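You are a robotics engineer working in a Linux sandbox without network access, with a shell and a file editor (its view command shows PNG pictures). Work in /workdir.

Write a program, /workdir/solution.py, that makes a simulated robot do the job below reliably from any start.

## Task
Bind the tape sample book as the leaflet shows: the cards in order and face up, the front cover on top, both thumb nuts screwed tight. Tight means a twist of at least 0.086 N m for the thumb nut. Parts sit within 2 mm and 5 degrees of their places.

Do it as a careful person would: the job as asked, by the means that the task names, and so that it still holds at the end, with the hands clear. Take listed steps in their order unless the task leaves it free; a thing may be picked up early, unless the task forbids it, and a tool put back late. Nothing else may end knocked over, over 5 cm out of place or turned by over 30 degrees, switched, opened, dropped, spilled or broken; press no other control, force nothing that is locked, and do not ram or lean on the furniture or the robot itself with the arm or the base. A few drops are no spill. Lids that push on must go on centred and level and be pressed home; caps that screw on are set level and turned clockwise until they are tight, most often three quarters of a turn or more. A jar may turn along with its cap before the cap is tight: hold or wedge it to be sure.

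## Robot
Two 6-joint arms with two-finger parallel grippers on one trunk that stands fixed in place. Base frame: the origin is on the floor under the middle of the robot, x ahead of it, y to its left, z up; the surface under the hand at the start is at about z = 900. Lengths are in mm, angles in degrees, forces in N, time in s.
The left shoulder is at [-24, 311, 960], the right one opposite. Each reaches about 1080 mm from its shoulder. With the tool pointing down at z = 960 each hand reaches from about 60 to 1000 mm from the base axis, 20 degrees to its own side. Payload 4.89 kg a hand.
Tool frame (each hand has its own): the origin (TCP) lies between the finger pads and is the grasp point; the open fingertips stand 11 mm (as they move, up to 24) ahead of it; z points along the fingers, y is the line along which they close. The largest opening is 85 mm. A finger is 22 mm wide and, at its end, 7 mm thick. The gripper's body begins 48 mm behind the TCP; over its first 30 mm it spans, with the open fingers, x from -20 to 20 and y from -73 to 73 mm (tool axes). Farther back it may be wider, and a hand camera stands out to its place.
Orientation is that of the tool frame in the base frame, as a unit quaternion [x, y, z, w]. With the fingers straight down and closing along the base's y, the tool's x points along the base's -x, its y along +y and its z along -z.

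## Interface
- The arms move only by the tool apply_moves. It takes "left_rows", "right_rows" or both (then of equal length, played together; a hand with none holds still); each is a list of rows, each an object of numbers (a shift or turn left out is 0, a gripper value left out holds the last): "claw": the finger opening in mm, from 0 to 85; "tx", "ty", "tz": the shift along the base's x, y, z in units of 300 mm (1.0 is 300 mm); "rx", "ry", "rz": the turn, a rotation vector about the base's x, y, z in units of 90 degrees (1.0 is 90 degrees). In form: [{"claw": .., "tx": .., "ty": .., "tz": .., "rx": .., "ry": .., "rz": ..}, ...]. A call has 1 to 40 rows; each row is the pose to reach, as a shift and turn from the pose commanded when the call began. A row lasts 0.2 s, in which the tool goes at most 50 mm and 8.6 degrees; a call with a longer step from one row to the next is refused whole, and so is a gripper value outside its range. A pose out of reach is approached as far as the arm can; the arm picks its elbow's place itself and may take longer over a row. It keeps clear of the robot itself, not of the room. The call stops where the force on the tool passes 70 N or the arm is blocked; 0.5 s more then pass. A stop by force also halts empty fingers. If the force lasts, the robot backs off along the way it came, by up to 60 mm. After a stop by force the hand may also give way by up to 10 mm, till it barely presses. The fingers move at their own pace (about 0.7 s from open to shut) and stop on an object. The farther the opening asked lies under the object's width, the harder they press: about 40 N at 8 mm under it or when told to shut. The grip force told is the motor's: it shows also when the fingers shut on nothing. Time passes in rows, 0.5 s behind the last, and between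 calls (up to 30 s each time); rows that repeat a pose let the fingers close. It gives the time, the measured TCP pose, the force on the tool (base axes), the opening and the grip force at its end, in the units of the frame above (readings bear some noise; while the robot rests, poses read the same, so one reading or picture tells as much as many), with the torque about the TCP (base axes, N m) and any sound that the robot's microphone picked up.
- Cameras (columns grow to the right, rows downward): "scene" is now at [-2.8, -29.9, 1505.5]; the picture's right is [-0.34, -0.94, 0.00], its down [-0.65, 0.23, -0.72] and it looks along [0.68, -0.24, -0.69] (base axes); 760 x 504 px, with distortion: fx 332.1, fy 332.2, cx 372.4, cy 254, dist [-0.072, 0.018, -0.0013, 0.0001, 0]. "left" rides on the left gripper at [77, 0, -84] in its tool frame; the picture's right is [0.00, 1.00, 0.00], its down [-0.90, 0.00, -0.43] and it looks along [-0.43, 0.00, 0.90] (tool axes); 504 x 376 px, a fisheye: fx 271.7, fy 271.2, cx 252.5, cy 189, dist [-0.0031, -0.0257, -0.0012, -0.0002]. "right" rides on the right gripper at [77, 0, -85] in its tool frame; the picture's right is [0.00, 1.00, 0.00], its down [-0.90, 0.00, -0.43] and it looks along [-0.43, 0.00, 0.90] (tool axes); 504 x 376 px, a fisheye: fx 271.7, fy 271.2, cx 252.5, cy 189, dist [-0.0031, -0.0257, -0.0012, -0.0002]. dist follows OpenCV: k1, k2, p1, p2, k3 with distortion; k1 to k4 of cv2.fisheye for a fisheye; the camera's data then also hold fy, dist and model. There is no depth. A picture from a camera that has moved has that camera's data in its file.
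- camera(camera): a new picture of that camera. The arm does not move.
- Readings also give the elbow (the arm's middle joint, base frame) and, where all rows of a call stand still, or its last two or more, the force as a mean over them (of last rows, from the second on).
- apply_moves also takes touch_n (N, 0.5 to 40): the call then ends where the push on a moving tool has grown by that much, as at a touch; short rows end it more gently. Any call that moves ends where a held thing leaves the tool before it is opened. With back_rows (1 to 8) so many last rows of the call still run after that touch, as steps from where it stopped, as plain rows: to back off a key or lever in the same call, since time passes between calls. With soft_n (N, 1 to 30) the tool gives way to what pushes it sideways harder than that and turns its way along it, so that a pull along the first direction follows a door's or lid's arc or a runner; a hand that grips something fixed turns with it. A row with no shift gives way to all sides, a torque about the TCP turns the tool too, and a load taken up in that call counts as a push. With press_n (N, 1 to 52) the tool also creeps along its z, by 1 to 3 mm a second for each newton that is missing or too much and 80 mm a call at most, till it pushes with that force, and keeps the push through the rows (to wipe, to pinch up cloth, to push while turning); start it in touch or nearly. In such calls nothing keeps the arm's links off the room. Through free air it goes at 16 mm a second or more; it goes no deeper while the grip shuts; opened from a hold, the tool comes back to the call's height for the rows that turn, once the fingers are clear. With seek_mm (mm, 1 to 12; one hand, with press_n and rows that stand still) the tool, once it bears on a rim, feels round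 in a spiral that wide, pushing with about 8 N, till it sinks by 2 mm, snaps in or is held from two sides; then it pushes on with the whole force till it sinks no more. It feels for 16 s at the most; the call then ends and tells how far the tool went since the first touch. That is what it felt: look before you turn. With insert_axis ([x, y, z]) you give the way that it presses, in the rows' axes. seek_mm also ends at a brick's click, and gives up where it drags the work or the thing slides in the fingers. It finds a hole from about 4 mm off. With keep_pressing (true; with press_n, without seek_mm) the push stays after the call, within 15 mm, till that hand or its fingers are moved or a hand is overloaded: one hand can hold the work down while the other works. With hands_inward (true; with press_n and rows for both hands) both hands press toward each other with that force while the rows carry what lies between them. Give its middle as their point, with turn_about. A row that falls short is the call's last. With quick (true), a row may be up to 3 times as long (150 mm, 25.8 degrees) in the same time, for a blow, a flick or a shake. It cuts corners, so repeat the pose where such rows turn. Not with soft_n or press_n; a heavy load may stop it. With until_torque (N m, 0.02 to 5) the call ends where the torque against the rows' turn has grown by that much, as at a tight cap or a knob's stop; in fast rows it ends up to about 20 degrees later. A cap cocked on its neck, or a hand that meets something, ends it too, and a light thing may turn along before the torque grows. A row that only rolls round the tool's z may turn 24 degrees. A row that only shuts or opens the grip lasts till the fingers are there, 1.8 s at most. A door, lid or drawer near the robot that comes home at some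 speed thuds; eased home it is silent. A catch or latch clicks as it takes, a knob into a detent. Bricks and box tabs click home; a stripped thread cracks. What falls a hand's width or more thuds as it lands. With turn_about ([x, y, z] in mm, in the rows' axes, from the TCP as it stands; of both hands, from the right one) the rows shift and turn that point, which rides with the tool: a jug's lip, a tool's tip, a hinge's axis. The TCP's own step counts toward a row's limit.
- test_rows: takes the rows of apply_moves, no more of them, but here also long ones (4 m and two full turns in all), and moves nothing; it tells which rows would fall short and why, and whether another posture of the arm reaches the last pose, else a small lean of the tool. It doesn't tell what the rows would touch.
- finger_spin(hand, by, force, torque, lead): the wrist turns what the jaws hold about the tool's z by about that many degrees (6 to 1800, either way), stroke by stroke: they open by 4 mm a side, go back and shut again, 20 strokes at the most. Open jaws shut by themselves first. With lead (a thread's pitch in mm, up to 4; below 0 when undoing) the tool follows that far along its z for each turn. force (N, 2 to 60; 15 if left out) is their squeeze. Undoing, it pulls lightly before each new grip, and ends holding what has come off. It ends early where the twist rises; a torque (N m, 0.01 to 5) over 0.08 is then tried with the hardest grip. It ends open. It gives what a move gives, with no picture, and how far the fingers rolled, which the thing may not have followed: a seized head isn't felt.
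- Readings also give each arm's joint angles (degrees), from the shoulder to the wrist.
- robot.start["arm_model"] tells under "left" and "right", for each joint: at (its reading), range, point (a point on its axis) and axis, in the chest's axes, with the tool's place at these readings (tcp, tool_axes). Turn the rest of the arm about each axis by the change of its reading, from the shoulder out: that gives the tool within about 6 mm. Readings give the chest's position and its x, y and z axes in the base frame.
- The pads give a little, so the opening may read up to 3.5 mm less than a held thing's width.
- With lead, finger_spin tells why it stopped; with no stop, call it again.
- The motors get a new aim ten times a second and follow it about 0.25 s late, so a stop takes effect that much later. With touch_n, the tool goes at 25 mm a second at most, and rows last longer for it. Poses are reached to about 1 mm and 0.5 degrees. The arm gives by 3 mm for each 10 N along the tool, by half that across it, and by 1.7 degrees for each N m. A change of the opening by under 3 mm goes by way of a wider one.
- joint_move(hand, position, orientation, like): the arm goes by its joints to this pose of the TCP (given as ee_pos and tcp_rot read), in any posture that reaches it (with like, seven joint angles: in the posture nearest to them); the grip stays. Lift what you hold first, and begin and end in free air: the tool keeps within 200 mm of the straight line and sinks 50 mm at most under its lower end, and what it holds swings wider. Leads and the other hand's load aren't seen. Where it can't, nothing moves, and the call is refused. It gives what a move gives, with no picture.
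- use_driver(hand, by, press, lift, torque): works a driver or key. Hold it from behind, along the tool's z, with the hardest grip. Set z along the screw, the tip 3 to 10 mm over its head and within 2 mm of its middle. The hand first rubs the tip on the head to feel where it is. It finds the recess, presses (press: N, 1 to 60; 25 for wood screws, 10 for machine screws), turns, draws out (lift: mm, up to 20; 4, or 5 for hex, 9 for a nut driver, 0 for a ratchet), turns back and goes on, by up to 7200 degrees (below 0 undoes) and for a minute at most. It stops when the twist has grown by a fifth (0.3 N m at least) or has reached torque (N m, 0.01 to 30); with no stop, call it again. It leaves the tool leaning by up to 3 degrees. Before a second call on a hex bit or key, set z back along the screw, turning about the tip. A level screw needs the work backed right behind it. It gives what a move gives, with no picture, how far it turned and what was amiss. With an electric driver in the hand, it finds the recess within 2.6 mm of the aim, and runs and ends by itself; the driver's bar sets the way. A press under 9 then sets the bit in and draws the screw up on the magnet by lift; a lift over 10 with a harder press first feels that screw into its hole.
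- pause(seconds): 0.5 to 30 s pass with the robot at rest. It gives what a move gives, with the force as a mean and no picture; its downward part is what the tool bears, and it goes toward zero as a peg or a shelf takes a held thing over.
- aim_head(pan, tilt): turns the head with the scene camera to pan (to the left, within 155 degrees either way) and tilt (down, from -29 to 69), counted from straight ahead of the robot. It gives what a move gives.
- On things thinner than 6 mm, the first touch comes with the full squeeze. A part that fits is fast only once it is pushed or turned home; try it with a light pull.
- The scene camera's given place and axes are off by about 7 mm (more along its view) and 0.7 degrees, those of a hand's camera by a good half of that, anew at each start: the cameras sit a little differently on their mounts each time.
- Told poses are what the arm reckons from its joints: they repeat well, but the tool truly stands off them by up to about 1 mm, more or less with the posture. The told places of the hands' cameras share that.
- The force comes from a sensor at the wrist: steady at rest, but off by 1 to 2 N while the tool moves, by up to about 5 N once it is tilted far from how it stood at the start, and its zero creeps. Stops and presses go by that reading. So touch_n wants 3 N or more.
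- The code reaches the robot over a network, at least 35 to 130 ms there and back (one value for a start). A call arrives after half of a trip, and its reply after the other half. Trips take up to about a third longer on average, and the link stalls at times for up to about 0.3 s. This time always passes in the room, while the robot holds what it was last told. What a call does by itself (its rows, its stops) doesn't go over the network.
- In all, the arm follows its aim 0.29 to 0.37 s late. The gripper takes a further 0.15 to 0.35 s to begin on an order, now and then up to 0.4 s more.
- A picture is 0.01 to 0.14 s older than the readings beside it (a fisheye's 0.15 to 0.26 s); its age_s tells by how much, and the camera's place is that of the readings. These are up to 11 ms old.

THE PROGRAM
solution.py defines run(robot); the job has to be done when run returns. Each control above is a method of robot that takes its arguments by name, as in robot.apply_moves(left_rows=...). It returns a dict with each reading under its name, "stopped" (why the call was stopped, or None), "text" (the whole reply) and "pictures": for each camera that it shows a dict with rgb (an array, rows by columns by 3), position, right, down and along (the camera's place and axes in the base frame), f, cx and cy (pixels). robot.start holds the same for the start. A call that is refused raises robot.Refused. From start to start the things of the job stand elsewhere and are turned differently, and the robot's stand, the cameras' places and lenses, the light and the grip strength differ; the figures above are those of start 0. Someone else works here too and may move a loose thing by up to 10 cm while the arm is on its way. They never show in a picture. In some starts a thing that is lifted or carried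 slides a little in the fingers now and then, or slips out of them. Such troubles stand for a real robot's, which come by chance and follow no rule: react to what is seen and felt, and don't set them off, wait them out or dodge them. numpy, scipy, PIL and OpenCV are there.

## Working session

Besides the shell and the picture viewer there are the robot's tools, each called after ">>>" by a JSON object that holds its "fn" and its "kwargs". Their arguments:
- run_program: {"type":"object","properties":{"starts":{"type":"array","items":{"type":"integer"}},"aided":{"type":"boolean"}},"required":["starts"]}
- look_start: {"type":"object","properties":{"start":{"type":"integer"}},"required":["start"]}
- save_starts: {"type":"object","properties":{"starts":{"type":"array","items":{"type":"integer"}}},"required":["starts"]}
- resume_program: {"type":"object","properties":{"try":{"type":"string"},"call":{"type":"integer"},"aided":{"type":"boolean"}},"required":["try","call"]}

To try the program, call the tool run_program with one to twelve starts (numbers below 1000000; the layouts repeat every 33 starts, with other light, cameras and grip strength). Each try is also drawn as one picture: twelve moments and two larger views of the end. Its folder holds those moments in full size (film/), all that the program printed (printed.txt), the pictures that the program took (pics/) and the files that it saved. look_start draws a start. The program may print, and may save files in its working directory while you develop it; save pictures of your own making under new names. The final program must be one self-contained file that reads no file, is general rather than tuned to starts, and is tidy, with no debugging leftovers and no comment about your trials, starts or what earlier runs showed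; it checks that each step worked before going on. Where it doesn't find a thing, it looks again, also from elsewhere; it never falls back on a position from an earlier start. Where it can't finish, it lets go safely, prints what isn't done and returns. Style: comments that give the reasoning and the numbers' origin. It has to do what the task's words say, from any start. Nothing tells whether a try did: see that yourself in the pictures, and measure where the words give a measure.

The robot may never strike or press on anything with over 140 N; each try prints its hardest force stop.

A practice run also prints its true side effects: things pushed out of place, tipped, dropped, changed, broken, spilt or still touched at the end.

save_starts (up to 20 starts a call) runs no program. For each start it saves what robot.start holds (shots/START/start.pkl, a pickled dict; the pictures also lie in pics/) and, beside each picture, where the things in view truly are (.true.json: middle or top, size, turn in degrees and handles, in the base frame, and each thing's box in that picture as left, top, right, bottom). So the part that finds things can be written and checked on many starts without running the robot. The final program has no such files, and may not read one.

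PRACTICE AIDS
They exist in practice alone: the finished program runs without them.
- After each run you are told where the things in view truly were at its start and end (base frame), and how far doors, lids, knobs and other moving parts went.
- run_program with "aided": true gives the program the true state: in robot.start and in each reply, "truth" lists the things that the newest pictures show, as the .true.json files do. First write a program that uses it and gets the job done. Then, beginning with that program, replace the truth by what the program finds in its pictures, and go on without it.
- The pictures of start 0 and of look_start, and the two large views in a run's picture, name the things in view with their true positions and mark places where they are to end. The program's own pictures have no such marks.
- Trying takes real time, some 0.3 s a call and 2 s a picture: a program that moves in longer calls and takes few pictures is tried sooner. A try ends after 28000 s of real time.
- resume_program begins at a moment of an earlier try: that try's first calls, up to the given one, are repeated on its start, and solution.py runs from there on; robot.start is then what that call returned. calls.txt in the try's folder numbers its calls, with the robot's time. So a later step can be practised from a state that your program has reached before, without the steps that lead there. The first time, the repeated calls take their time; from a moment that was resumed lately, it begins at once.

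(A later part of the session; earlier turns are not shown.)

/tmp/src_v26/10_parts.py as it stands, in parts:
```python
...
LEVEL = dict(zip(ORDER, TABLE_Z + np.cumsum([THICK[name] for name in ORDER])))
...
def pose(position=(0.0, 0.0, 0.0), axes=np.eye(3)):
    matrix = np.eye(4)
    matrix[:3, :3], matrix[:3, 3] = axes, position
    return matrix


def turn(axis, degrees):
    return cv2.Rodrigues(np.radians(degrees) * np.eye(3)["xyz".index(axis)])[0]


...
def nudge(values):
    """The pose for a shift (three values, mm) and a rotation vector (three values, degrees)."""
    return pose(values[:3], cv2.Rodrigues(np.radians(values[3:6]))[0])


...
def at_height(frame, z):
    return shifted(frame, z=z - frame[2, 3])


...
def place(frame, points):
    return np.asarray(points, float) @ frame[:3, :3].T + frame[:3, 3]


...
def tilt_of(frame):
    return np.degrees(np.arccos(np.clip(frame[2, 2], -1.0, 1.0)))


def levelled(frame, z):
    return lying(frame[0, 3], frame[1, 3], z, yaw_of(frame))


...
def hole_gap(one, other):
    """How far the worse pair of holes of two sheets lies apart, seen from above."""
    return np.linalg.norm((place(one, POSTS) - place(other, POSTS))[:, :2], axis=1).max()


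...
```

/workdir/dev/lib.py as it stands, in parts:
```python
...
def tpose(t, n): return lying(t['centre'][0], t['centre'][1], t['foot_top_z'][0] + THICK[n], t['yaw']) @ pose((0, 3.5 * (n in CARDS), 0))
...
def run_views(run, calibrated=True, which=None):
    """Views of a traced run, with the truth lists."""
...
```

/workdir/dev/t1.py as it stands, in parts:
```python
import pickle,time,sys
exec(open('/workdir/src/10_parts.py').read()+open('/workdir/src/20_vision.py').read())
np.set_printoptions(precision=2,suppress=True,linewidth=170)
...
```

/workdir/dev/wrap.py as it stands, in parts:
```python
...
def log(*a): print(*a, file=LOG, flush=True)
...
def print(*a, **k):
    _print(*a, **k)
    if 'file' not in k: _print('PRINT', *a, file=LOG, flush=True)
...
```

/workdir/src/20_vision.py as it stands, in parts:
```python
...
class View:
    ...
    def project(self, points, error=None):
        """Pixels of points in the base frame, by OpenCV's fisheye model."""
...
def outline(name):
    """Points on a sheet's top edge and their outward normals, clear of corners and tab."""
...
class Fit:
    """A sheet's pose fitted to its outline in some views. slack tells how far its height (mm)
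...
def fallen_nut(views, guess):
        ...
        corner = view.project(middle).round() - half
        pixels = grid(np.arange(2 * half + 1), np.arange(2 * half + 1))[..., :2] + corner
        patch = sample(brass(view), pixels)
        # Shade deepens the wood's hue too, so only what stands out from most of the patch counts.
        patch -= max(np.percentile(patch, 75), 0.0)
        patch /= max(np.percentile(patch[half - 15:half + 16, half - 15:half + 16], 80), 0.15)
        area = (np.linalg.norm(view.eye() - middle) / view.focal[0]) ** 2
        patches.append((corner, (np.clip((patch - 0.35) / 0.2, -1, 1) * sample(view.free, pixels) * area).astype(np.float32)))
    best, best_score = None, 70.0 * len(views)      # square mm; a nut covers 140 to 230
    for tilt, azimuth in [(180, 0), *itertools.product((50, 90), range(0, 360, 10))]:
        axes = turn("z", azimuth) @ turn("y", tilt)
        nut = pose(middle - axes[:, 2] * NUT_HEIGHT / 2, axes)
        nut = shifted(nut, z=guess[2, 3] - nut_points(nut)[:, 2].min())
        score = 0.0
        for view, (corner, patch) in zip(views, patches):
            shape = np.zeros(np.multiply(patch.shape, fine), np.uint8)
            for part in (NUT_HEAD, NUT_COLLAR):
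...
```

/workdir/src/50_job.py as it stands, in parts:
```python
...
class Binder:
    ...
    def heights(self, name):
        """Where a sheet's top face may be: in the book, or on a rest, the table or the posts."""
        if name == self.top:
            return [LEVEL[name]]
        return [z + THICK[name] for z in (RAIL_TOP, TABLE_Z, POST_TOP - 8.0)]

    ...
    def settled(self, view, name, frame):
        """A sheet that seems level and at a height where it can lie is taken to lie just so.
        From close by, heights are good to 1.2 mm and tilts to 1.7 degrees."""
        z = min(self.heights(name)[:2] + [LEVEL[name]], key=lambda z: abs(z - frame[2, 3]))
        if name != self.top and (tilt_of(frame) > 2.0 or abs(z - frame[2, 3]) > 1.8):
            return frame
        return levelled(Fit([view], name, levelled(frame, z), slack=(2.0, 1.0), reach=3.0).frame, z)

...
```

```bash
cd /workdir; cat > /tmp/ff.py <<'X'
exec(open('/workdir/dev/lib.py').read())
R=[os.path.basename(r) for r in sorted(glob.glob('runs/026_*'))]
rng=np.random.default_rng(0); tiles=[]
for run in R:
    L,o=run_views(run); name=None; out=[]
    for l in open(f'runs/{run}/log.txt'):
        if l.startswith('STEP'): name='front' if ('bind front' in l or 'nut' in l or 'tighten' in l) else None; continue
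        if name and ' camera ' in l and 'close_look' in l and len(out)<5:
            i=int(l.split()[-1]); v=L[i]; t=[t for t in v.truth if t['name'].startswith(name)]
            if not t or abs(t[0]['centre'][2]-927)>1: continue
            f=at_height(tpose(t[0],name),929)
            g=f@nudge(np.r_[rng.normal(0,1.5,2),0,0,0,rng.normal(0,1)])
            fit=Fit([v],name,g,slack=(5,4),reach=7.0); lv=Fit([v],name,levelled(fit.frame,929),slack=(0.5,0.3),reach=3.0)
            tl=Fit([v],name,levelled(fit.frame,931)@pose((0,0,0),turn('y',3)),slack=(0.5,0.3),reach=3.0)
            out.append('t%.1f z%.1f s%.2f|%.2f|%.2f g%.1f'%(tilt_of(fit.frame),fit.frame[2,3]-929,fit.share,lv.share,tl.share,hole_gap(lv.frame,f)))
            if tilt_of(fit.frame)>2.2 and len(tiles)<3:
                im=cv2.resize(v.rgb[...,::-1],None,fx=2,fy=2,interpolation=cv2.INTER_CUBIC)
                for p in fit.edges[0].pixels: cv2.circle(im,tuple((p*2+0.5).round().astype(int).tolist()),1,(0,0,255),-1)
                for p in v.project(place(f,outline(name)[0])): cv2.circle(im,tuple((p*2+0.5).round().astype(int).tolist()),1,(0,255,0),-1)
                tiles.append(im[:,250:760])
    print(run[9:],*out,sep='  ')
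if tiles: cv2.imwrite('/tmp/ff.png',np.hstack(tiles))
X
python3 /tmp/ff.py
```

```text
1  t0.4 z0.3 s0.95|0.96|0.73 g1.4  t0.5 z0.2 s0.96|0.96|0.79 g1.3  t0.4 z0.4 s0.85|0.86|0.69 g1.2  t0.1 z0.4 s0.86|0.86|0.68 g1.1  t0.3 z0.7 s0.86|0.85|0.70 g1.2
12  t0.8 z-0.3 s0.93|0.94|0.77 g0.7  t0.8 z-0.4 s0.93|0.93|0.75 g0.6  t0.9 z-0.1 s0.83|0.83|0.67 g0.6  t1.1 z0.1 s0.84|0.84|0.71 g0.8  t0.5 z0.3 s0.84|0.84|0.70 g0.8
23  t0.3 z-0.1 s0.93|0.93|0.73 g0.4  t0.2 z-0.3 s0.94|0.93|0.72 g0.7  t0.5 z-0.1 s0.81|0.81|0.67 g1.0  t0.2 z0.1 s0.81|0.81|0.65 g1.0  t0.3 z0.5 s0.80|0.80|0.64 g0.7
24  t1.6 z-0.1 s0.84|0.84|0.67 g0.4  t0.7 z-0.6 s0.90|0.93|0.75 g1.0  t0.4 z-0.1 s0.80|0.81|0.63 g0.6  t1.2 z0.2 s0.82|0.82|0.60 g0.9  t0.6 z-0.0 s0.80|0.82|0.65 g0.7
25  t0.7 z-1.2 s0.96|0.96|0.75 g0.4  t0.6 z-1.1 s0.96|0.96|0.78 g0.3  t0.6 z-1.3 s0.95|0.95|0.93 g0.4  t0.3 z-1.2 s0.96|0.96|0.78 g0.4  t0.4 z-1.3 s0.94|0.95|0.95 g0.4
29  t4.5 z-1.3 s0.78|0.87|0.75 g0.9  t2.5 z-1.7 s0.78|0.75|0.72 g0.7  t3.0 z-1.6 s0.76|0.75|0.73 g0.7  t3.1 z-1.5 s0.76|0.74|0.73 g0.8  t0.1 z-0.8 s0.75|0.87|0.72 g1.0
3  t0.4 z-0.2 s0.89|0.91|0.66 g0.7  t0.7 z0.3 s0.90|0.92|0.64 g0.8  t0.4 z0.1 s0.82|0.82|0.64 g1.2  t1.6 z0.6 s0.79|0.78|0.59 g1.3  t0.6 z0.4 s0.72|0.81|0.63 g1.6
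30  t1.1 z-1.2 s0.83|0.83|0.72 g1.3  t0.8 z-1.1 s0.82|0.82|0.70 g1.2  t1.2 z-1.0 s0.73|0.72|0.64 g1.1  t1.0 z-0.8 s0.76|0.78|0.64 g1.2  t0.9 z-1.0 s0.72|0.69|0.65 g1.2
32  t0.1 z-0.1 s0.94|0.94|0.79 g0.4  t0.1 z-0.1 s0.93|0.94|0.80 g0.5  t0.2 z-0.1 s0.96|0.96|0.79 g0.9  t0.0 z-0.3 s0.94|0.94|0.79 g0.8  t0.8 z0.1 s0.88|0.89|0.82 g0.8
5  t0.7 z-0.0 s0.96|0.96|0.78 g0.7  t0.4 z-0.0 s0.96|0.96|0.78 g0.7  t0.8 z-0.1 s0.86|0.86|0.70 g0.2  t0.5 z0.6 s0.86|0.86|0.72 g0.9  t0.2 z0.1 s0.87|0.87|0.70 g0.7
7  t0.4 z-0.8 s0.96|0.96|0.78 g0.7  t0.5 z-1.0 s0.96|0.96|0.78 g0.8  t0.5 z-0.6 s0.86|0.86|0.70 g0.7  t0.6 z-0.3 s0.86|0.86|0.63 g1.4  t0.3 z-0.2 s0.86|0.86|0.71 g1.8
8  t0.5 z-0.5 s0.93|0.93|0.72 g0.7  t0.2 z-0.5 s0.93|0.93|0.78 g0.6  t0.8 z-0.3 s0.95|0.96|0.75 g0.6  t1.5 z-0.7 s0.83|0.83|0.70 g0.5  t0.4 z-0.4 s0.86|0.86|0.73 g0.5
```

View /tmp/ff.png

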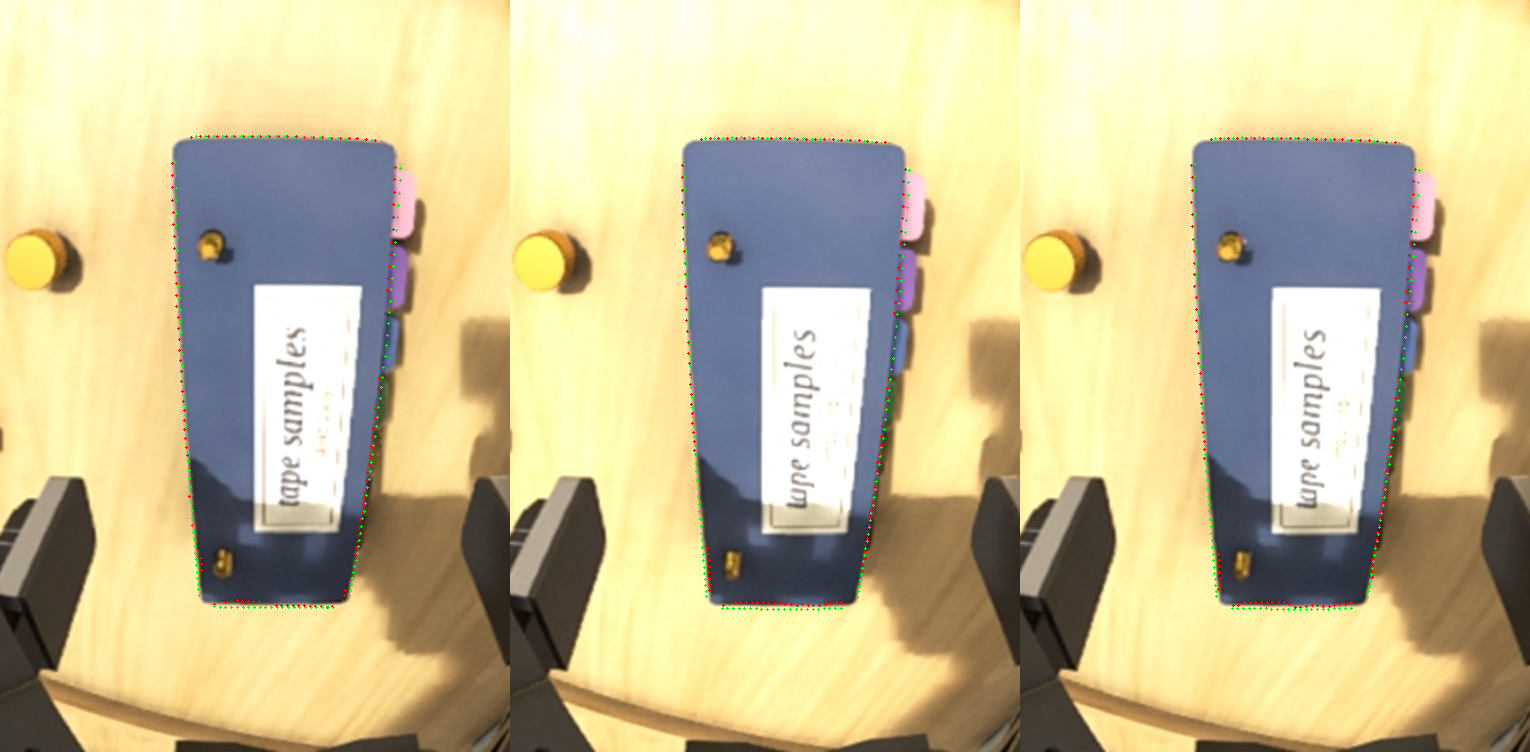

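```bash
cd /workdir; python3 - <<'X'
def sub(path, old, new):
    s=open(path).read(); assert s.count(old)==1,(path,old,s.count(old)); open(path,'w').write(s.replace(old,new))
V,A,J='src/20_vision.py','src/30_arm.py','src/50_job.py'
sub(J,'''        """A sheet that seems level and at a height where it can lie is taken to lie just so.
        From close by, heights are good to 1.2 mm and tilts to 1.7 degrees."""
        z = min(self.heights(name)[:2] + [LEVEL[name]], key=lambda z: abs(z - frame[2, 3]))
        if name != self.top and (tilt_of(frame) > 2.0 or abs(z - frame[2, 3]) > 1.8):
            return frame
''','''        """A sheet that seems level and at a height where it can lie is taken to lie just so. From
        close by, heights are good to 1.8 mm and tilts to 2 degrees; a shadow may more than double that."""
        z = min(self.heights(name)[:2] + [LEVEL[name]], key=lambda z: abs(z - frame[2, 3]))
        off = max(tilt_of(frame) / 2.0, abs(z - frame[2, 3]) / 1.8)
        if name != self.top and off > 1.0:
            seen, level = (Fit([view], name, f, slack=(0.5, 0.3), reach=3.0) for f in (frame, levelled(frame, z)))
            if off > 2.5 or level.share < seen.share - 0.04:
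                return frame
''')
sub(V,"a nut covers 140 to 230","a nut covers 110 to 220")
sub(V,"best, best_score = None, 70.0 * len(views)","best, best_score = None, 80.0 * len(views)")
X
dev/build.sh dev; rm -rf /tmp/src_v27; cp -r src /tmp/src_v27; python3 -c "
print([(s, s%33) for s in range(2000,2040)])"
```

```text
1814 solution.py
[(2000, 20), (2001, 21), (2002, 22), (2003, 23), (2004, 24), (2005, 25), (2006, 26), (2007, 27), (2008, 28), (2009, 29), (2010, 30), (2011, 31), (2012, 32), (2013, 0), (2014, 1), (2015, 2), (2016, 3), (2017, 4), (2018, 5), (2019, 6), (2020, 7), (2021, 8), (2022, 9), (2023, 10), (2024, 11), (2025, 12), (2026, 13), (2027, 14), (2028, 15), (2029, 16), (2030, 17), (2031, 18), (2032, 19), (2033, 20), (2034, 21), (2035, 22), (2036, 23), (2037, 24), (2038, 25), (2039, 26)]
```

>>> {"fn": "run_program", "kwargs": {"starts": [2001,2026,2019,2029,2031,2007,2013,2017,2022,2023,2005,2021], "aided": true}}

```text
start 2001: the program ran to its end; ended at 811 s after 353 calls; force stops 0; side effects: none; picture: runs/027_start2001/film.png
truly, at the start (base frame, mm): back cover middle [686.0, -304.0, 918.0], turned 174.0 degrees; red swatch card middle [474.0, -207.0, 915.0], turned -168.0 degrees; orange swatch card middle [926.0, -286.0, 915.0], turned -179.0 degrees; yellow swatch card middle [512.0, -379.0, 915.0], turned -168.0 degrees; green swatch card middle [922.0, -110.0, 915.0], turned -179.0 degrees; blue swatch card middle [455.0, -121.0, 915.0], turned -168.0 degrees; purple swatch card middle [927.0, -374.0, 915.0], turned -179.0 degrees; pink swatch card middle [493.0, -293.0, 915.0], turned -168.0 degrees; front cover middle [924.0, -201.0, 916.0], turned -179.0 degrees; thumb nut middle [643.0, -225.0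, 906.0], turned -163.0 degrees; thumb nut middle [786.0, -243.0, 906.0], turned -176.0 degrees; sample book leaflet middle [690.0, -544.0, 1033.0], turned 180.0 degrees; card rest middle [484.0, -250.0, 907.0], turned -168.0 degrees
truly, at the end (base frame, mm): back cover middle [686.0, -299.0, 918.0], turned 167.0 degrees; red swatch card middle [687.0, -296.0, 905.0], turned 166.0 degrees; orange swatch card middle [687.0, -296.0, 908.0], turned 166.0 degrees; yellow swatch card middle [687.0, -296.0, 911.0], turned 166.0 degrees; green swatch card middle [686.0, -296.0, 914.0], turned 167.0 degrees; blue swatch card middle [686.0, -296.0, 917.0], turned 167.0 degrees; purple swatch card middle [686.0, -296.0, 920.0], turned 167.0 degrees; pink swatch card middle [686.0, -296.0, 923.0], turned 166.0 degrees; front cover middle [685.0, -300.0, 927.0], turned 166.0 degrees; thumb nut middle [633.0, -304.0, 935.0], turned -158.0 degrees; thumb nut middle [731.0, -327.0, 935.0], turned -171.0 degrees; card rest middle [484.0, -250.0, 907.0], turned -168.0 degrees; sample book leaflet middle [690.0, -544.0, 1033.0], turned 180.0 degrees; top drawer middle [600.0, -275.0, 779.0], slid to 0.0 (shut 0.0, open 475.0); card rest middle [925.0, -242.0, 907.0], turned -179.0 degrees; second drawer middle [600.0, -275.0, 635.0], slid to 0.0 (shut 0.0, open 475.0)
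truly, parts that move: top drawer slides from 0 (shut) to 475 (open) mm: 0 at the start, 0 to 0 on the way, 0 at the end; second drawer slides from 0 (shut) to 475 (open) mm: 0 at the start, 0 to 0 on the way, 0 at the end
Nut 1 bears a twist of 0.17 N m.
Nut 2 bears a twist of 0.16 N m.
The book is bound and both nuts are tight.

start 2026: the program ran to its end; ended at 1007 s after 448 calls; force stops 0; side effects: none; picture: runs/027_start2026/film.png
truly, at the start (base frame, mm): back cover middle [672.0, -247.0, 918.0], turned 175.0 degrees; red swatch card middle [366.0, -206.0, 915.0], turned 176.0 degrees; orange swatch card middle [889.0, -302.0, 915.0], turned 171.0 degrees; yellow swatch card middle [353.0, -381.0, 915.0], turned 176.0 degrees; green swatch card middle [916.0, -128.0, 915.0], turned 171.0 degrees; blue swatch card middle [373.0, -118.0, 915.0], turned 176.0 degrees; purple swatch card middle [876.0, -389.0, 915.0], turned 171.0 degrees; pink swatch card middle [360.0, -294.0, 915.0], turned 176.0 degrees; front cover middle [902.0, -219.0, 916.0], turned 171.0 degrees; thumb nut middle [783.0, -204.0, 906.0], turned -85.0 degrees; thumb nut middle [715.0, -156.0, 906.0], turned 139.0 degrees; sample book leaflet middle [640.0, -544.0, 1033.0], turned 180.0 degrees; card rest middle [363.0, -250.0, 907.0], turned 176.0 degrees; top drawer middle [550.0, -275.0, 779.0], slid to 0.0 (shut 0.0, open 475.0); card rest middle [896.0, -259.0, 907.0], turned 171.0 degrees
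truly, at the end (base frame, mm): back cover middle [680.0, -251.0, 918.0], turned 165.0 degrees; red swatch card middle [680.0, -247.0, 905.0], turned 165.0 degrees; orange swatch card middle [681.0, -247.0, 908.0], turned 164.0 degrees; yellow swatch card middle [681.0, -247.0, 911.0], turned 164.0 degrees; green swatch card middle [681.0, -247.0, 914.0], turned 164.0 degrees; blue swatch card middle [681.0, -247.0, 917.0], turned 164.0 degrees; purple swatch card middle [681.0, -247.0, 920.0], turned 164.0 degrees; pink swatch card middle [681.0, -247.0, 923.0], turned 164.0 degrees; front cover middle [680.0, -251.0, 927.0], turned 164.0 degrees; thumb nut middle [723.0, -280.0, 935.0], turned -80.0 degrees; thumb nut middle [627.0, -254.0, 935.0], turned 134.0 degrees; sample book leaflet middle [640.0, -544.0, 1033.0], turned 180.0 degrees; top drawer middle [550.0, -275.0, 779.0], slid to 0.0 (shut 0.0, open 475.0); card rest middle [363.0, -250.0, 907.0], turned 176.0 degrees; card rest middle [896.0, -259.0, 907.0], turned 171.0 degrees
truly, parts that move: top drawer slides from 0 (shut) to 475 (open) mm: 0 at the start, 0 to 0 on the way, 0 at the end; second drawer slides from 0 (shut) to 475 (open) mm: 0 at the start, 0 to 0 on the way, 0 at the end
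Trouble: the fingers didn't get hold of the nut
Nut 1 bears a twist of 0.12 N m.
Trouble: nut 2 bears only 0.11 N m
Nut 2 bears a twist of 0.12 N m.
The book is bound and both nuts are tight.

start 2019: the program ran to its end; ended at 861 s after 357 calls; force stops 0; side effects: none; picture: runs/027_start2019/film.png
truly, at the start (base frame, mm): back cover middle [673.0, -270.0, 918.0], turned -153.0 degrees; red swatch card middle [393.0, -211.0, 915.0], turned 173.0 degrees; orange swatch card middle [900.0, -289.0, 915.0], turned 177.0 degrees; yellow swatch card middle [372.0, -386.0, 915.0], turned 173.0 degrees; green swatch card middle [908.0, -113.0, 915.0], turned 177.0 degrees; blue swatch card middle [403.0, -124.0, 915.0], turned 173.0 degrees; purple swatch card middle [896.0, -377.0, 915.0], turned 177.0 degrees; pink swatch card middle [382.0, -299.0, 915.0], turned 173.0 degrees; front cover middle [904.0, -204.0, 916.0], turned 177.0 degrees; thumb nut middle [708.0, -165.0, 906.0], turned 28.0 degrees; thumb nut middle [566.0, -218.0, 906.0], turned 24.0 degrees; sample book leaflet middle [640.0, -544.0, 1033.0], turned 180.0 degrees; card rest middle [387.0, -255.0, 907.0], turned 173.0 degrees; top drawer middle [550.0, -275.0, 779.0], slid to 0.0 (shut 0.0, open 475.0)
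truly, at the end (base frame, mm): back cover middle [677.0, -273.0, 918.0], turned -157.0 degrees; red swatch card middle [676.0, -270.0, 905.0], turned -157.0 degrees; orange swatch card middle [676.0, -270.0, 908.0], turned -157.0 degrees; yellow swatch card middle [676.0, -270.0, 911.0], turned -157.0 degrees; green swatch card middle [676.0, -269.0, 914.0], turned -157.0 degrees; blue swatch card middle [676.0, -270.0, 917.0], turned -157.0 degrees; purple swatch card middle [676.0, -270.0, 920.0], turned -157.0 degrees; pink swatch card middle [676.0, -270.0, 923.0], turned -157.0 degrees; front cover middle [678.0, -273.0, 927.0], turned -157.0 degrees; thumb nut middle [638.0, -308.0, 935.0], turned 46.0 degrees; thumb nut middle [730.0, -269.0, 935.0], turned 34.0 degrees; sample book leaflet middle [640.0, -544.0, 1033.0], turned 180.0 degrees; card rest middle [387.0, -255.0, 907.0], turned 173.0 degrees; top drawer middle [550.0, -275.0, 779.0], slid to 0.0 (shut 0.0, open 475.0); card rest middle [902.0, -245.0, 907.0], turned 177.0 degrees
truly, parts that move: top drawer slides from 0 (shut) to 475 (open) mm: 0 at the start, 0 to 0 on the way, 0 at the end; second drawer slides from 0 (shut) to 475 (open) mm: 0 at the start, 0 to 0 on the way, 0 at the end
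Nut 1 bears a twist of 0.14 N m.
Nut 2 bears a twist of 0.13 N m.
The book is bound and both nuts are tight.

start 2029: the program ran to its end; ended at 882 s after 379 calls; force stops 0; side effects: none; picture: runs/027_start2029/film.png
truly, at the start (base frame, mm): back cover middle [671.0, -320.0, 918.0], turned 174.0 degrees; red swatch card middle [408.0, -256.0, 915.0], turned 177.0 degrees; orange swatch card middle [901.0, -338.0, 915.0], turned 172.0 degrees; yellow swatch card middle [398.0, -432.0, 915.0], turned 177.0 degrees; green swatch card middle [925.0, -164.0, 915.0], turned 172.0 degrees; blue swatch card middle [413.0, -168.0, 915.0], turned 177.0 degrees; purple swatch card middle [888.0, -426.0, 915.0], turned 172.0 degrees; pink swatch card middle [403.0, -344.0, 915.0], turned 177.0 degrees; front cover middle [912.0, -255.0, 916.0], turned 172.0 degrees; thumb nut middle [536.0, -205.0, 906.0], turned 143.0 degrees; thumb nut middle [653.0, -180.0, 906.0], turned 167.0 degrees; card rest middle [405.0, -300.0, 907.0], turned 177.0 degrees; sample book leaflet middle [610.0, -591.0, 1033.0], turned 179.0 degrees; top drawer middle [550.0, -325.0, 779.0], slid to 0.0 (shut 0.0, open 475.0)
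truly, at the end (base frame, mm): back cover middle [670.0, -321.0, 918.0], turned 168.0 degrees; red swatch card middle [671.0, -317.0, 905.0], turned 168.0 degrees; orange swatch card middle [671.0, -318.0, 908.0], turned 167.0 degrees; yellow swatch card middle [670.0, -317.0, 911.0], turned 168.0 degrees; green swatch card middle [670.0, -317.0, 914.0], turned 168.0 degrees; blue swatch card middle [670.0, -317.0, 917.0], turned 168.0 degrees; purple swatch card middle [670.0, -317.0, 920.0], turned 168.0 degrees; pink swatch card middle [670.0, -317.0, 923.0], turned 168.0 degrees; front cover middle [670.0, -320.0, 927.0], turned 168.0 degrees; thumb nut middle [715.0, -348.0, 935.0], turned 153.0 degrees; thumb nut middle [618.0, -326.0, 935.0], turned 175.0 degrees; sample book leaflet middle [610.0, -591.0, 1033.0], turned 179.0 degrees; card rest middle [405.0, -300.0, 907.0], turned 177.0 degrees; top drawer middle [550.0, -325.0, 779.0], slid to 0.0 (shut 0.0, open 475.0); card rest middle [907.0, -295.0, 907.0], turned 172.0 degrees
truly, parts that move: top drawer slides from 0 (shut) to 475 (open) mm: 0 at the start, 0 to 0 on the way, 0 at the end; second drawer slides from 0 (shut) to 475 (open) mm: 0 at the start, 0 to 0 on the way, 0 at the end
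Trouble: the fingers didn't get hold of the nut
Nut 1 bears a twist of 0.16 N m.
Nut 2 bears a twist of 0.14 N m.
The book is bound and both nuts are tight.

start 2031: the program ran to its end; ended at 805 s after 338 calls; force stops 0; side effects: none; picture: runs/027_start2031/film.png
truly, at the start (base frame, mm): back cover middle [609.0, -275.0, 918.0], turned -178.0 degrees; red swatch card middle [322.0, -263.0, 915.0], turned -178.0 degrees; orange swatch card middle [856.0, -337.0, 915.0], turned 178.0 degrees; yellow swatch card middle [328.0, -439.0, 915.0], turned -178.0 degrees; green swatch card middle [864.0, -161.0, 915.0], turned 178.0 degrees; blue swatch card middle [320.0, -176.0, 915.0], turned -178.0 degrees; purple swatch card middle [853.0, -425.0, 915.0], turned 178.0 degrees; pink swatch card middle [325.0, -351.0, 915.0], turned -178.0 degrees; front cover middle [860.0, -253.0, 916.0], turned 178.0 degrees; thumb nut middle [533.0, -197.0, 906.0], turned -3.0 degrees; thumb nut middle [576.0, -185.0, 906.0], turned -128.0 degrees; sample book leaflet middle [567.0, -593.0, 1033.0], turned 180.0 degrees; card rest middle [324.0, -308.0, 907.0], turned -178.0 degrees; top drawer middle [500.0, -325.0, 779.0], slid to 0.0 (shut 0.0, open 475.0)
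truly, at the end (base frame, mm): back cover middle [610.0, -274.0, 918.0], turned 178.0 degrees; red swatch card middle [610.0, -271.0, 905.0], turned 178.0 degrees; orange swatch card middle [610.0, -271.0, 908.0], turned 178.0 degrees; yellow swatch card middle [610.0, -271.0, 911.0], turned 178.0 degrees; green swatch card middle [610.0, -271.0, 914.0], turned 178.0 degrees; blue swatch card middle [610.0, -271.0, 917.0], turned 178.0 degrees; purple swatch card middle [610.0, -271.0, 920.0], turned 178.0 degrees; pink swatch card middle [610.0, -271.0, 923.0], turned 178.0 degrees; front cover middle [610.0, -274.0, 927.0], turned 178.0 degrees; thumb nut middle [659.0, -293.0, 935.0], turned 2.0 degrees; thumb nut middle [559.0, -290.0, 935.0], turned -128.0 degrees; card rest middle [324.0, -308.0, 907.0], turned -178.0 degrees; top drawer middle [500.0, -325.0, 779.0], slid to 0.0 (shut 0.0, open 475.0); sample book leaflet middle [567.0, -593.0, 1033.0], turned 180.0 degrees; card rest middle [858.0, -294.0, 907.0], turned 178.0 degrees; second drawer middle [500.0, -325.0, 635.0], slid to 0.0 (shut 0.0, open 475.0)
truly, parts that move: top drawer slides from 0 (shut) to 475 (open) mm: 0 at the start, 0 to 0 on the way, 0 at the end; second drawer slides from 0 (shut) to 475 (open) mm: 0 at the start, 0 to 0 on the way, 0 at the end
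Nut 1 bears a twist of 0.16 N m.
Nut 2 bears a twist of 0.16 N m.
The book is bound and both nuts are tight.

start 2007: the program ran to its end; ended at 993 s after 391 calls; force stops 0; side effects: none; picture: runs/027_start2007/film.png
truly, at the start (base frame, mm): back cover middle [641.0, -393.0, 918.0], turned 20.0 degrees; red swatch card middle [418.0, -314.0, 915.0], turned 174.0 degrees; orange swatch card middle [827.0, -388.0, 915.0], turned -173.0 degrees; yellow swatch card middle [398.0, -489.0, 915.0], turned 174.0 degrees; green swatch card middle [806.0, -213.0, 915.0], turned -173.0 degrees; blue swatch card middle [427.0, -227.0, 915.0], turned 174.0 degrees; purple swatch card middle [838.0, -475.0, 915.0], turned -173.0 degrees; pink swatch card middle [408.0, -402.0, 915.0], turned 174.0 degrees; front cover middle [817.0, -304.0, 916.0], turned -173.0 degrees; thumb nut middle [604.0, -203.0, 906.0], turned 27.0 degrees; thumb nut middle [610.0, -315.0, 906.0], turned -154.0 degrees; card rest middle [413.0, -358.0, 907.0], turned 174.0 degrees; top drawer middle [500.0, -375.0, 779.0], slid to 0.0 (shut 0.0, open 475.0)
truly, at the end (base frame, mm): back cover middle [641.0, -390.0, 918.0], turned 0.0 degrees; red swatch card middle [641.0, -394.0, 905.0], turned 0.0 degrees; orange swatch card middle [641.0, -394.0, 908.0], turned 0.0 degrees; yellow swatch card middle [642.0, -394.0, 911.0], turned 0.0 degrees; green swatch card middle [641.0, -393.0, 914.0], turned 0.0 degrees; blue swatch card middle [642.0, -394.0, 917.0], turned 0.0 degrees; purple swatch card middle [641.0, -394.0, 920.0], turned 0.0 degrees; pink swatch card middle [641.0, -394.0, 923.0], turned 0.0 degrees; front cover middle [641.0, -390.0,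 927.0], turned 0.0 degrees; thumb nut middle [692.0, -373.0, 935.0], turned 20.0 degrees; thumb nut middle [592.0, -373.0, 935.0], turned -162.0 degrees; card rest middle [822.0, -345.0, 907.0], turned -173.0 degrees; sample book leaflet middle [611.0, -650.0, 1033.0], turned 179.0 degrees; card rest middle [413.0, -358.0, 907.0], turned 174.0 degrees; top drawer middle [500.0, -375.0, 779.0], slid to 0.0 (shut 0.0, open 475.0)
truly, parts that move: top drawer slides from 0 (shut) to 475 (open) mm: 0 at the start, 0 to 0 on the way, 0 at the end; second drawer slides from 0 (shut) to 475 (open) mm: 0 at the start, 0 to 0 on the way, 0 at the end
Nut 1 bears a twist of 0.17 N m.
Nut 2 bears a twist of 0.15 N m.
The book is bound and both nuts are tight.

start 2013: the program ran to its end; ended at 794 s after 334 calls; force stops 0; side effects: none; picture: runs/027_start2013/film.png
truly, at the start (base frame, mm): back cover middle [640.0, -270.0, 918.0], turned 180.0 degrees; red swatch card middle [472.0, -224.0, 915.0], turned 179.0 degrees; orange swatch card middle [813.0, -302.0, 915.0], turned 168.0 degrees; yellow swatch card middle [468.0, -400.0, 915.0], turned 179.0 degrees; green swatch card middle [850.0, -130.0, 915.0], turned 168.0 degrees; blue swatch card middle [474.0, -136.0, 915.0], turned 179.0 degrees; purple swatch card middle [794.0, -388.0, 915.0], turned 168.0 degrees; pink swatch card middle [470.0, -312.0, 915.0], turned 179.0 degrees; front cover middle [831.0, -219.0, 916.0], turned 168.0 degrees; thumb nut middle [598.0, -206.0, 906.0], turned 157.0 degrees; thumb nut middle [676.0, -137.0, 906.0], turned 100.0 degrees; card rest middle [471.0, -269.0, 907.0], turned 179.0 degrees; sample book leaflet middle [638.0, -548.0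, 1033.0], turned -180.0 degrees
truly, at the end (base frame, mm): back cover middle [645.0, -263.0, 918.0], turned 166.0 degrees; red swatch card middle [646.0, -260.0, 905.0], turned 166.0 degrees; orange swatch card middle [646.0, -259.0, 908.0], turned 166.0 degrees; yellow swatch card middle [646.0, -259.0, 911.0], turned 166.0 degrees; green swatch card middle [646.0, -259.0, 914.0], turned 166.0 degrees; blue swatch card middle [646.0, -260.0, 917.0], turned 166.0 degrees; purple swatch card middle [646.0, -259.0, 920.0], turned 166.0 degrees; pink swatch card middle [646.0, -260.0, 923.0], turned 166.0 degrees; front cover middle [645.0, -263.0, 927.0], turned 165.0 degrees; thumb nut middle [689.0, -292.0, 935.0], turned 153.0 degrees; thumb nut middle [592.0, -267.0, 935.0], turned 101.0 degrees; card rest middle [471.0, -269.0, 907.0], turned 179.0 degrees; card rest middle [822.0, -259.0, 907.0], turned 168.0 degrees; sample book leaflet middle [638.0, -548.0, 1033.0], turned -180.0 degrees; top drawer middle [550.0, -275.0, 779.0], slid to 0.0 (shut 0.0, open 475.0); second drawer middle [550.0, -275.0, 635.0], slid to 0.0 (shut 0.0, open 475.0)
truly, parts that move: top drawer slides from 0 (shut) to 475 (open) mm: 0 at the start, 0 to 0 on the way, 0 at the end; second drawer slides from 0 (shut) to 475 (open) mm: 0 at the start, 0 to 0 on the way, 0 at the end
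Nut 1 bears a twist of 0.16 N m.
Nut 2 bears a twist of 0.17 N m.
The book is bound and both nuts are tight.

start 2017: the program ran to its end; ended at 806 s after 342 calls; force stops 0; side effects: none; picture: runs/027_start2017/film.png
truly, at the start (base frame, mm): back cover middle [645.0, -362.0, 918.0], turned 173.0 degrees; red swatch card middle [440.0, -306.0, 915.0], turned 174.0 degrees; orange swatch card middle [840.0, -395.0, 915.0], turned 171.0 degrees; yellow swatch card middle [422.0, -481.0, 915.0], turned 174.0 degrees; green swatch card middle [868.0, -221.0, 915.0], turned 171.0 degrees; blue swatch card middle [449.0, -218.0, 915.0], turned 174.0 degrees; purple swatch card middle [825.0, -482.0, 915.0], turned 171.0 degrees; pink swatch card middle [431.0, -393.0, 915.0], turned 174.0 degrees; front cover middle [853.0, -312.0, 916.0], turned 171.0 degrees; thumb nut middle [656.0, -232.0, 906.0], turned -172.0 degrees; thumb nut middle [577.0, -248.0, 906.0], turned -179.0 degrees; card rest middle [436.0, -350.0, 907.0], turned 174.0 degrees; sample book leaflet middle [640.0, -644.0, 1033.0], turned 180.0 degrees
truly, at the end (base frame, mm): back cover middle [642.0, -360.0, 918.0], turned 166.0 degrees; red swatch card middle [642.0, -356.0, 905.0], turned 166.0 degrees; orange swatch card middle [642.0, -356.0, 908.0], turned 166.0 degrees; yellow swatch card middle [643.0, -356.0, 911.0], turned 165.0 degrees; green swatch card middle [643.0, -356.0, 914.0], turned 165.0 degrees; blue swatch card middle [643.0, -356.0, 917.0], turned 165.0 degrees; purple swatch card middle [643.0, -356.0, 920.0], turned 165.0 degrees; pink swatch card middle [642.0, -356.0, 923.0], turned 166.0 degrees; front cover middle [641.0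, -360.0, 927.0], turned 166.0 degrees; thumb nut middle [686.0, -389.0, 935.0], turned -167.0 degrees; thumb nut middle [589.0, -364.0, 935.0], turned -175.0 degrees; card rest middle [436.0, -350.0, 907.0], turned 174.0 degrees; sample book leaflet middle [640.0, -644.0, 1033.0], turned 180.0 degrees; top drawer middle [550.0, -375.0, 779.0], slid to 0.0 (shut 0.0, open 475.0); card rest middle [847.0, -352.0, 907.0], turned 171.0 degrees; second drawer middle [550.0, -375.0, 635.0], slid to 0.0 (shut 0.0, open 475.0)
truly, parts that move: top drawer slides from 0 (shut) to 475 (open) mm: 0 at the start, 0 to 0 on the way, 0 at the end; second drawer slides from 0 (shut) to 475 (open) mm: 0 at the start, 0 to 0 on the way, 0 at the end
Nut 1 bears a twist of 0.16 N m.
Nut 2 bears a twist of 0.14 N m.
The book is bound and both nuts are tight.

start 2022: the program ran to its end; ended at 806 s after 347 calls; force stops 0; side effects: none; picture: runs/027_start2022/film.png
truly, at the start (base frame, mm): back cover middle [620.0, -298.0, 918.0], turned 163.0 degrees; red swatch card middle [445.0, -214.0, 915.0], turned 176.0 degrees; orange swatch card middle [825.0, -289.0, 915.0], turned 165.0 degrees; yellow swatch card middle [431.0, -389.0, 915.0], turned 176.0 degrees; green swatch card middle [870.0, -119.0, 915.0], turned 165.0 degrees; blue swatch card middle [452.0, -126.0, 915.0], turned 176.0 degrees; purple swatch card middle [802.0, -374.0, 915.0], turned 165.0 degrees; pink swatch card middle [438.0, -301.0, 915.0], turned 176.0 degrees; front cover middle [847.0, -207.0, 916.0], turned 165.0 degrees; thumb nut middle [678.0, -124.0, 906.0], turned 161.0 degrees; thumb nut middle [626.0, -118.0, 906.0], turned -34.0 degrees; sample book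 leaflet middle [645.0, -550.0, 1033.0], turned -179.0 degrees; card rest middle [441.0, -258.0, 907.0], turned 176.0 degrees; top drawer middle [550.0, -275.0, 779.0], slid to 0.0 (shut 0.0, open 475.0)
truly, at the end (base frame, mm): back cover middle [624.0, -298.0, 918.0], turned 159.0 degrees; red swatch card middle [625.0, -294.0, 905.0], turned 159.0 degrees; orange swatch card middle [625.0, -294.0, 908.0], turned 159.0 degrees; yellow swatch card middle [625.0, -294.0, 911.0], turned 159.0 degrees; green swatch card middle [625.0, -294.0, 914.0], turned 159.0 degrees; blue swatch card middle [625.0, -294.0, 917.0], turned 159.0 degrees; purple swatch card middle [625.0, -294.0, 920.0], turned 159.0 degrees; pink swatch card middle [625.0, -294.0, 923.0], turned 160.0 degrees; front cover middle [624.0, -298.0, 927.0], turned 160.0 degrees; thumb nut middle [571.0, -296.0, 935.0], turned 166.0 degrees; thumb nut middle [665.0, -331.0, 935.0], turned -32.0 degrees; card rest middle [441.0, -258.0, 907.0], turned 176.0 degrees; sample book leaflet middle [645.0, -550.0, 1033.0], turned -179.0 degrees; top drawer middle [550.0, -275.0, 779.0], slid to 0.0 (shut 0.0, open 475.0); card rest middle [836.0, -247.0, 907.0], turned 165.0 degrees; second drawer middle [550.0, -275.0, 635.0], slid to 0.0 (shut 0.0, open 475.0)
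truly, parts that move: top drawer slides from 0 (shut) to 475 (open) mm: 0 at the start, 0 to 0 on the way, 0 at the end; second drawer slides from 0 (shut) to 475 (open) mm: 0 at the start, 0 to 0 on the way, 0 at the end
Nut 1 bears a twist of 0.18 N m.
Nut 2 bears a twist of 0.16 N m.
The book is bound and both nuts are tight.

start 2023: the program ran to its end; ended at 801 s after 337 calls; force stops 0; side effects: none; picture: runs/027_start2023/film.png
truly, at the start (base frame, mm): back cover middle [643.0, -324.0, 918.0], turned -173.0 degrees; red swatch card middle [385.0, -312.0, 915.0], turned 178.0 degrees; orange swatch card middle [850.0, -393.0, 915.0], turned 168.0 degrees; yellow swatch card middle [380.0, -488.0, 915.0], turned 178.0 degrees; green swatch card middle [888.0, -222.0, 915.0], turned 168.0 degrees; blue swatch card middle [387.0, -224.0, 915.0], turned 178.0 degrees; purple swatch card middle [831.0, -479.0, 915.0], turned 168.0 degrees; pink swatch card middle [383.0, -400.0, 915.0], turned 178.0 degrees; front cover middle [868.0, -311.0, 916.0], turned 168.0 degrees; thumb nut middle [707.0, -234.0, 906.0], turned 154.0 degrees; thumb nut middle [490.0, -351.0, 906.0], turned -149.0 degrees; card rest middle [384.0, -357.0, 907.0], turned 178.0 degrees; sample book leaflet middle [628.0, -643.0, 1033.0], turned 178.0 degrees
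truly, at the end (base frame, mm): back cover middle [649.0, -321.0, 918.0], turned 178.0 degrees; red swatch card middle [648.0, -318.0, 905.0], turned 178.0 degrees; orange swatch card middle [648.0, -317.0, 908.0], turned 178.0 degrees; yellow swatch card middle [649.0, -318.0, 911.0], turned 178.0 degrees; green swatch card middle [648.0, -318.0, 914.0], turned 179.0 degrees; blue swatch card middle [648.0, -318.0, 917.0], turned 178.0 degrees; purple swatch card middle [648.0, -318.0, 920.0], turned 179.0 degrees; pink swatch card middle [648.0, -318.0, 923.0], turned 178.0 degrees; front cover middle [648.0, -321.0, 927.0], turned 178.0 degrees; thumb nut middle [598.0, -337.0, 935.0], turned 164.0 degrees; thumb nut middle [698.0, -340.0, 935.0], turned -144.0 degrees; card rest middle [384.0, -357.0, 907.0], turned 178.0 degrees; top drawer middle [550.0, -375.0, 779.0], slid to 0.0 (shut 0.0, open 475.0); card rest middle [860.0, -351.0, 907.0], turned 168.0 degrees; sample book leaflet middle [628.0, -643.0, 1033.0], turned 178.0 degrees; second drawer middle [550.0, -375.0, 635.0], slid to 0.0 (shut 0.0, open 475.0)
truly, parts that move: top drawer slides from 0 (shut) to 475 (open) mm: 0 at the start, 0 to 0 on the way, 0 at the end; second drawer slides from 0 (shut) to 475 (open) mm: 0 at the start, 0 to 0 on the way, 0 at the end
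Nut 1 bears a twist of 0.18 N m.
Nut 2 bears a twist of 0.17 N m.
The book is bound and both nuts are tight.

start 2005: the program ran to its end; ended at 1123 s after 449 calls; force stops 0; side effects: none; picture: runs/027_start2005/film.png
truly, at the start (base frame, mm): back cover middle [627.0, -233.0, 918.0], turned -4.0 degrees; red swatch card middle [371.0, -229.0, 915.0], turned 174.0 degrees; orange swatch card middle [904.0, -300.0, 915.0], turned 174.0 degrees; yellow swatch card middle [353.0, -404.0, 915.0], turned 174.0 degrees; green swatch card middle [923.0, -125.0, 915.0], turned 174.0 degrees; blue swatch card middle [379.0, -141.0, 915.0], turned 174.0 degrees; purple swatch card middle [895.0, -387.0, 915.0], turned 174.0 degrees; pink swatch card middle [362.0, -316.0, 915.0], turned 174.0 degrees; front cover middle [913.0, -216.0, 916.0], turned 174.0 degrees; thumb nut middle [766.0, -232.0, 906.0], turned -153.0 degrees; thumb nut middle [483.0, -277.0, 906.0], turned -169.0 degrees; card rest middle [366.0, -273.0, 907.0], turned 174.0 degrees; sample book leaflet middle [687.0, -549.0, 1033.0], turned -180.0 degrees
truly, at the end (base frame, mm): back cover middle [629.0, -227.0, 918.0], turned -9.0 degrees; red swatch card middle [628.0, -231.0, 905.0], turned -9.0 degrees; orange swatch card middle [628.0, -231.0, 908.0], turned -9.0 degrees; yellow swatch card middle [628.0, -231.0, 911.0], turned -9.0 degrees; green swatch card middle [628.0, -230.0, 914.0], turned -8.0 degrees; blue swatch card middle [628.0, -231.0, 917.0], turned -9.0 degrees; purple swatch card middle [628.0, -231.0, 920.0], turned -9.0 degrees; pink swatch card middle [628.0, -231.0, 923.0], turned -9.0 degrees; front cover middle [629.0, -227.0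, 927.0], turned -9.0 degrees; thumb nut middle [681.0, -218.0, 935.0], turned -141.0 degrees; thumb nut middle [582.0, -203.0, 935.0], turned -155.0 degrees; card rest middle [909.0, -256.0, 907.0], turned 174.0 degrees; top drawer middle [550.0, -275.0, 779.0], slid to 0.0 (shut 0.0, open 475.0); sample book leaflet middle [687.0, -549.0, 1033.0], turned -180.0 degrees; card rest middle [366.0, -273.0, 907.0], turned 174.0 degrees
truly, parts that move: top drawer slides from 0 (shut) to 475 (open) mm: 0 at the start, 0 to 0 on the way, 0 at the end; second drawer slides from 0 (shut) to 475 (open) mm: 0 at the start, 0 to 0 on the way, 0 at the end
Nut 1 bears a twist of 0.15 N m.
Nut 2 bears a twist of 0.13 N m.
The book is bound and both nuts are tight.

start 2021: the program ran to its end; ended at 1976 s after 648 calls; force stops 0; side effects: none; picture: runs/027_start2021/film.png
truly, at the start (base frame, mm): back cover middle [581.0, -307.0, 918.0], turned -6.0 degrees; red swatch card middle [376.0, -212.0, 915.0], turned -175.0 degrees; orange swatch card middle [839.0, -285.0, 915.0], turned -171.0 degrees; yellow swatch card middle [392.0, -387.0, 915.0], turned -175.0 degrees; green swatch card middle [812.0, -112.0, 915.0], turned -171.0 degrees; blue swatch card middle [369.0, -124.0, 915.0], turned -175.0 degrees; purple swatch card middle [853.0, -372.0, 915.0], turned -171.0 degrees; pink swatch card middle [384.0, -299.0, 915.0], turned -175.0 degrees; front cover middle [826.0, -202.0, 916.0], turned -171.0 degrees; thumb nut middle [620.0, -204.0, 906.0], turned -143.0 degrees; thumb nut middle [565.0, -134.0, 906.0], turned -165.0 degrees; sample book leaflet middle [640.0, -544.0, 1033.0], turned 180.0 degrees; card rest middle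 [380.0, -256.0, 907.0], turned -175.0 degrees; top drawer middle [550.0, -275.0, 779.0], slid to 0.0 (shut 0.0, open 475.0)
truly, at the end (base frame, mm): back cover middle [578.0, -299.0, 918.0], turned -10.0 degrees; red swatch card middle [578.0, -303.0, 905.0], turned -10.0 degrees; orange swatch card middle [577.0, -303.0, 908.0], turned -10.0 degrees; yellow swatch card middle [577.0, -303.0, 911.0], turned -10.0 degrees; green swatch card middle [577.0, -302.0, 914.0], turned -9.0 degrees; blue swatch card middle [577.0, -302.0, 917.0], turned -10.0 degrees; purple swatch card middle [578.0, -302.0, 920.0], turned -10.0 degrees; pink swatch card middle [578.0, -302.0, 923.0], turned -10.0 degrees; front cover middle [579.0, -299.0, 927.0], turned -10.0 degrees; thumb nut middle [532.0, -274.0, 935.0], turned -114.0 degrees; thumb nut middle [630.0, -290.0, 935.0], turned -139.0 degrees; sample book leaflet middle [640.0, -544.0, 1033.0], turned 180.0 degrees; card rest middle [832.0, -243.0, 907.0], turned -171.0 degrees; card rest middle [380.0, -256.0, 907.0], turned -175.0 degrees; top drawer middle [550.0, -275.0, 779.0], slid to 0.0 (shut 0.0, open 475.0)
truly, parts that move: top drawer slides from 0 (shut) to 475 (open) mm: 0 at the start, 0 to 0 on the way, 0 at the end; second drawer slides from 0 (shut) to 475 (open) mm: 0 at the start, 0 to 0 on the way, 0 at the end
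Nut 1 bears a twist of 0.15 N m.
Trouble: nut 2 bears only 0.11 N m
Trouble: nut 2 bears only 0.11 N m
Trouble: nut 2 bears only 0.10 N m
Trouble: nut 2 bears only 0.11 N m
Nut 2 bears a twist of 0.12 N m.
The book is bound and both nuts are tight.
```

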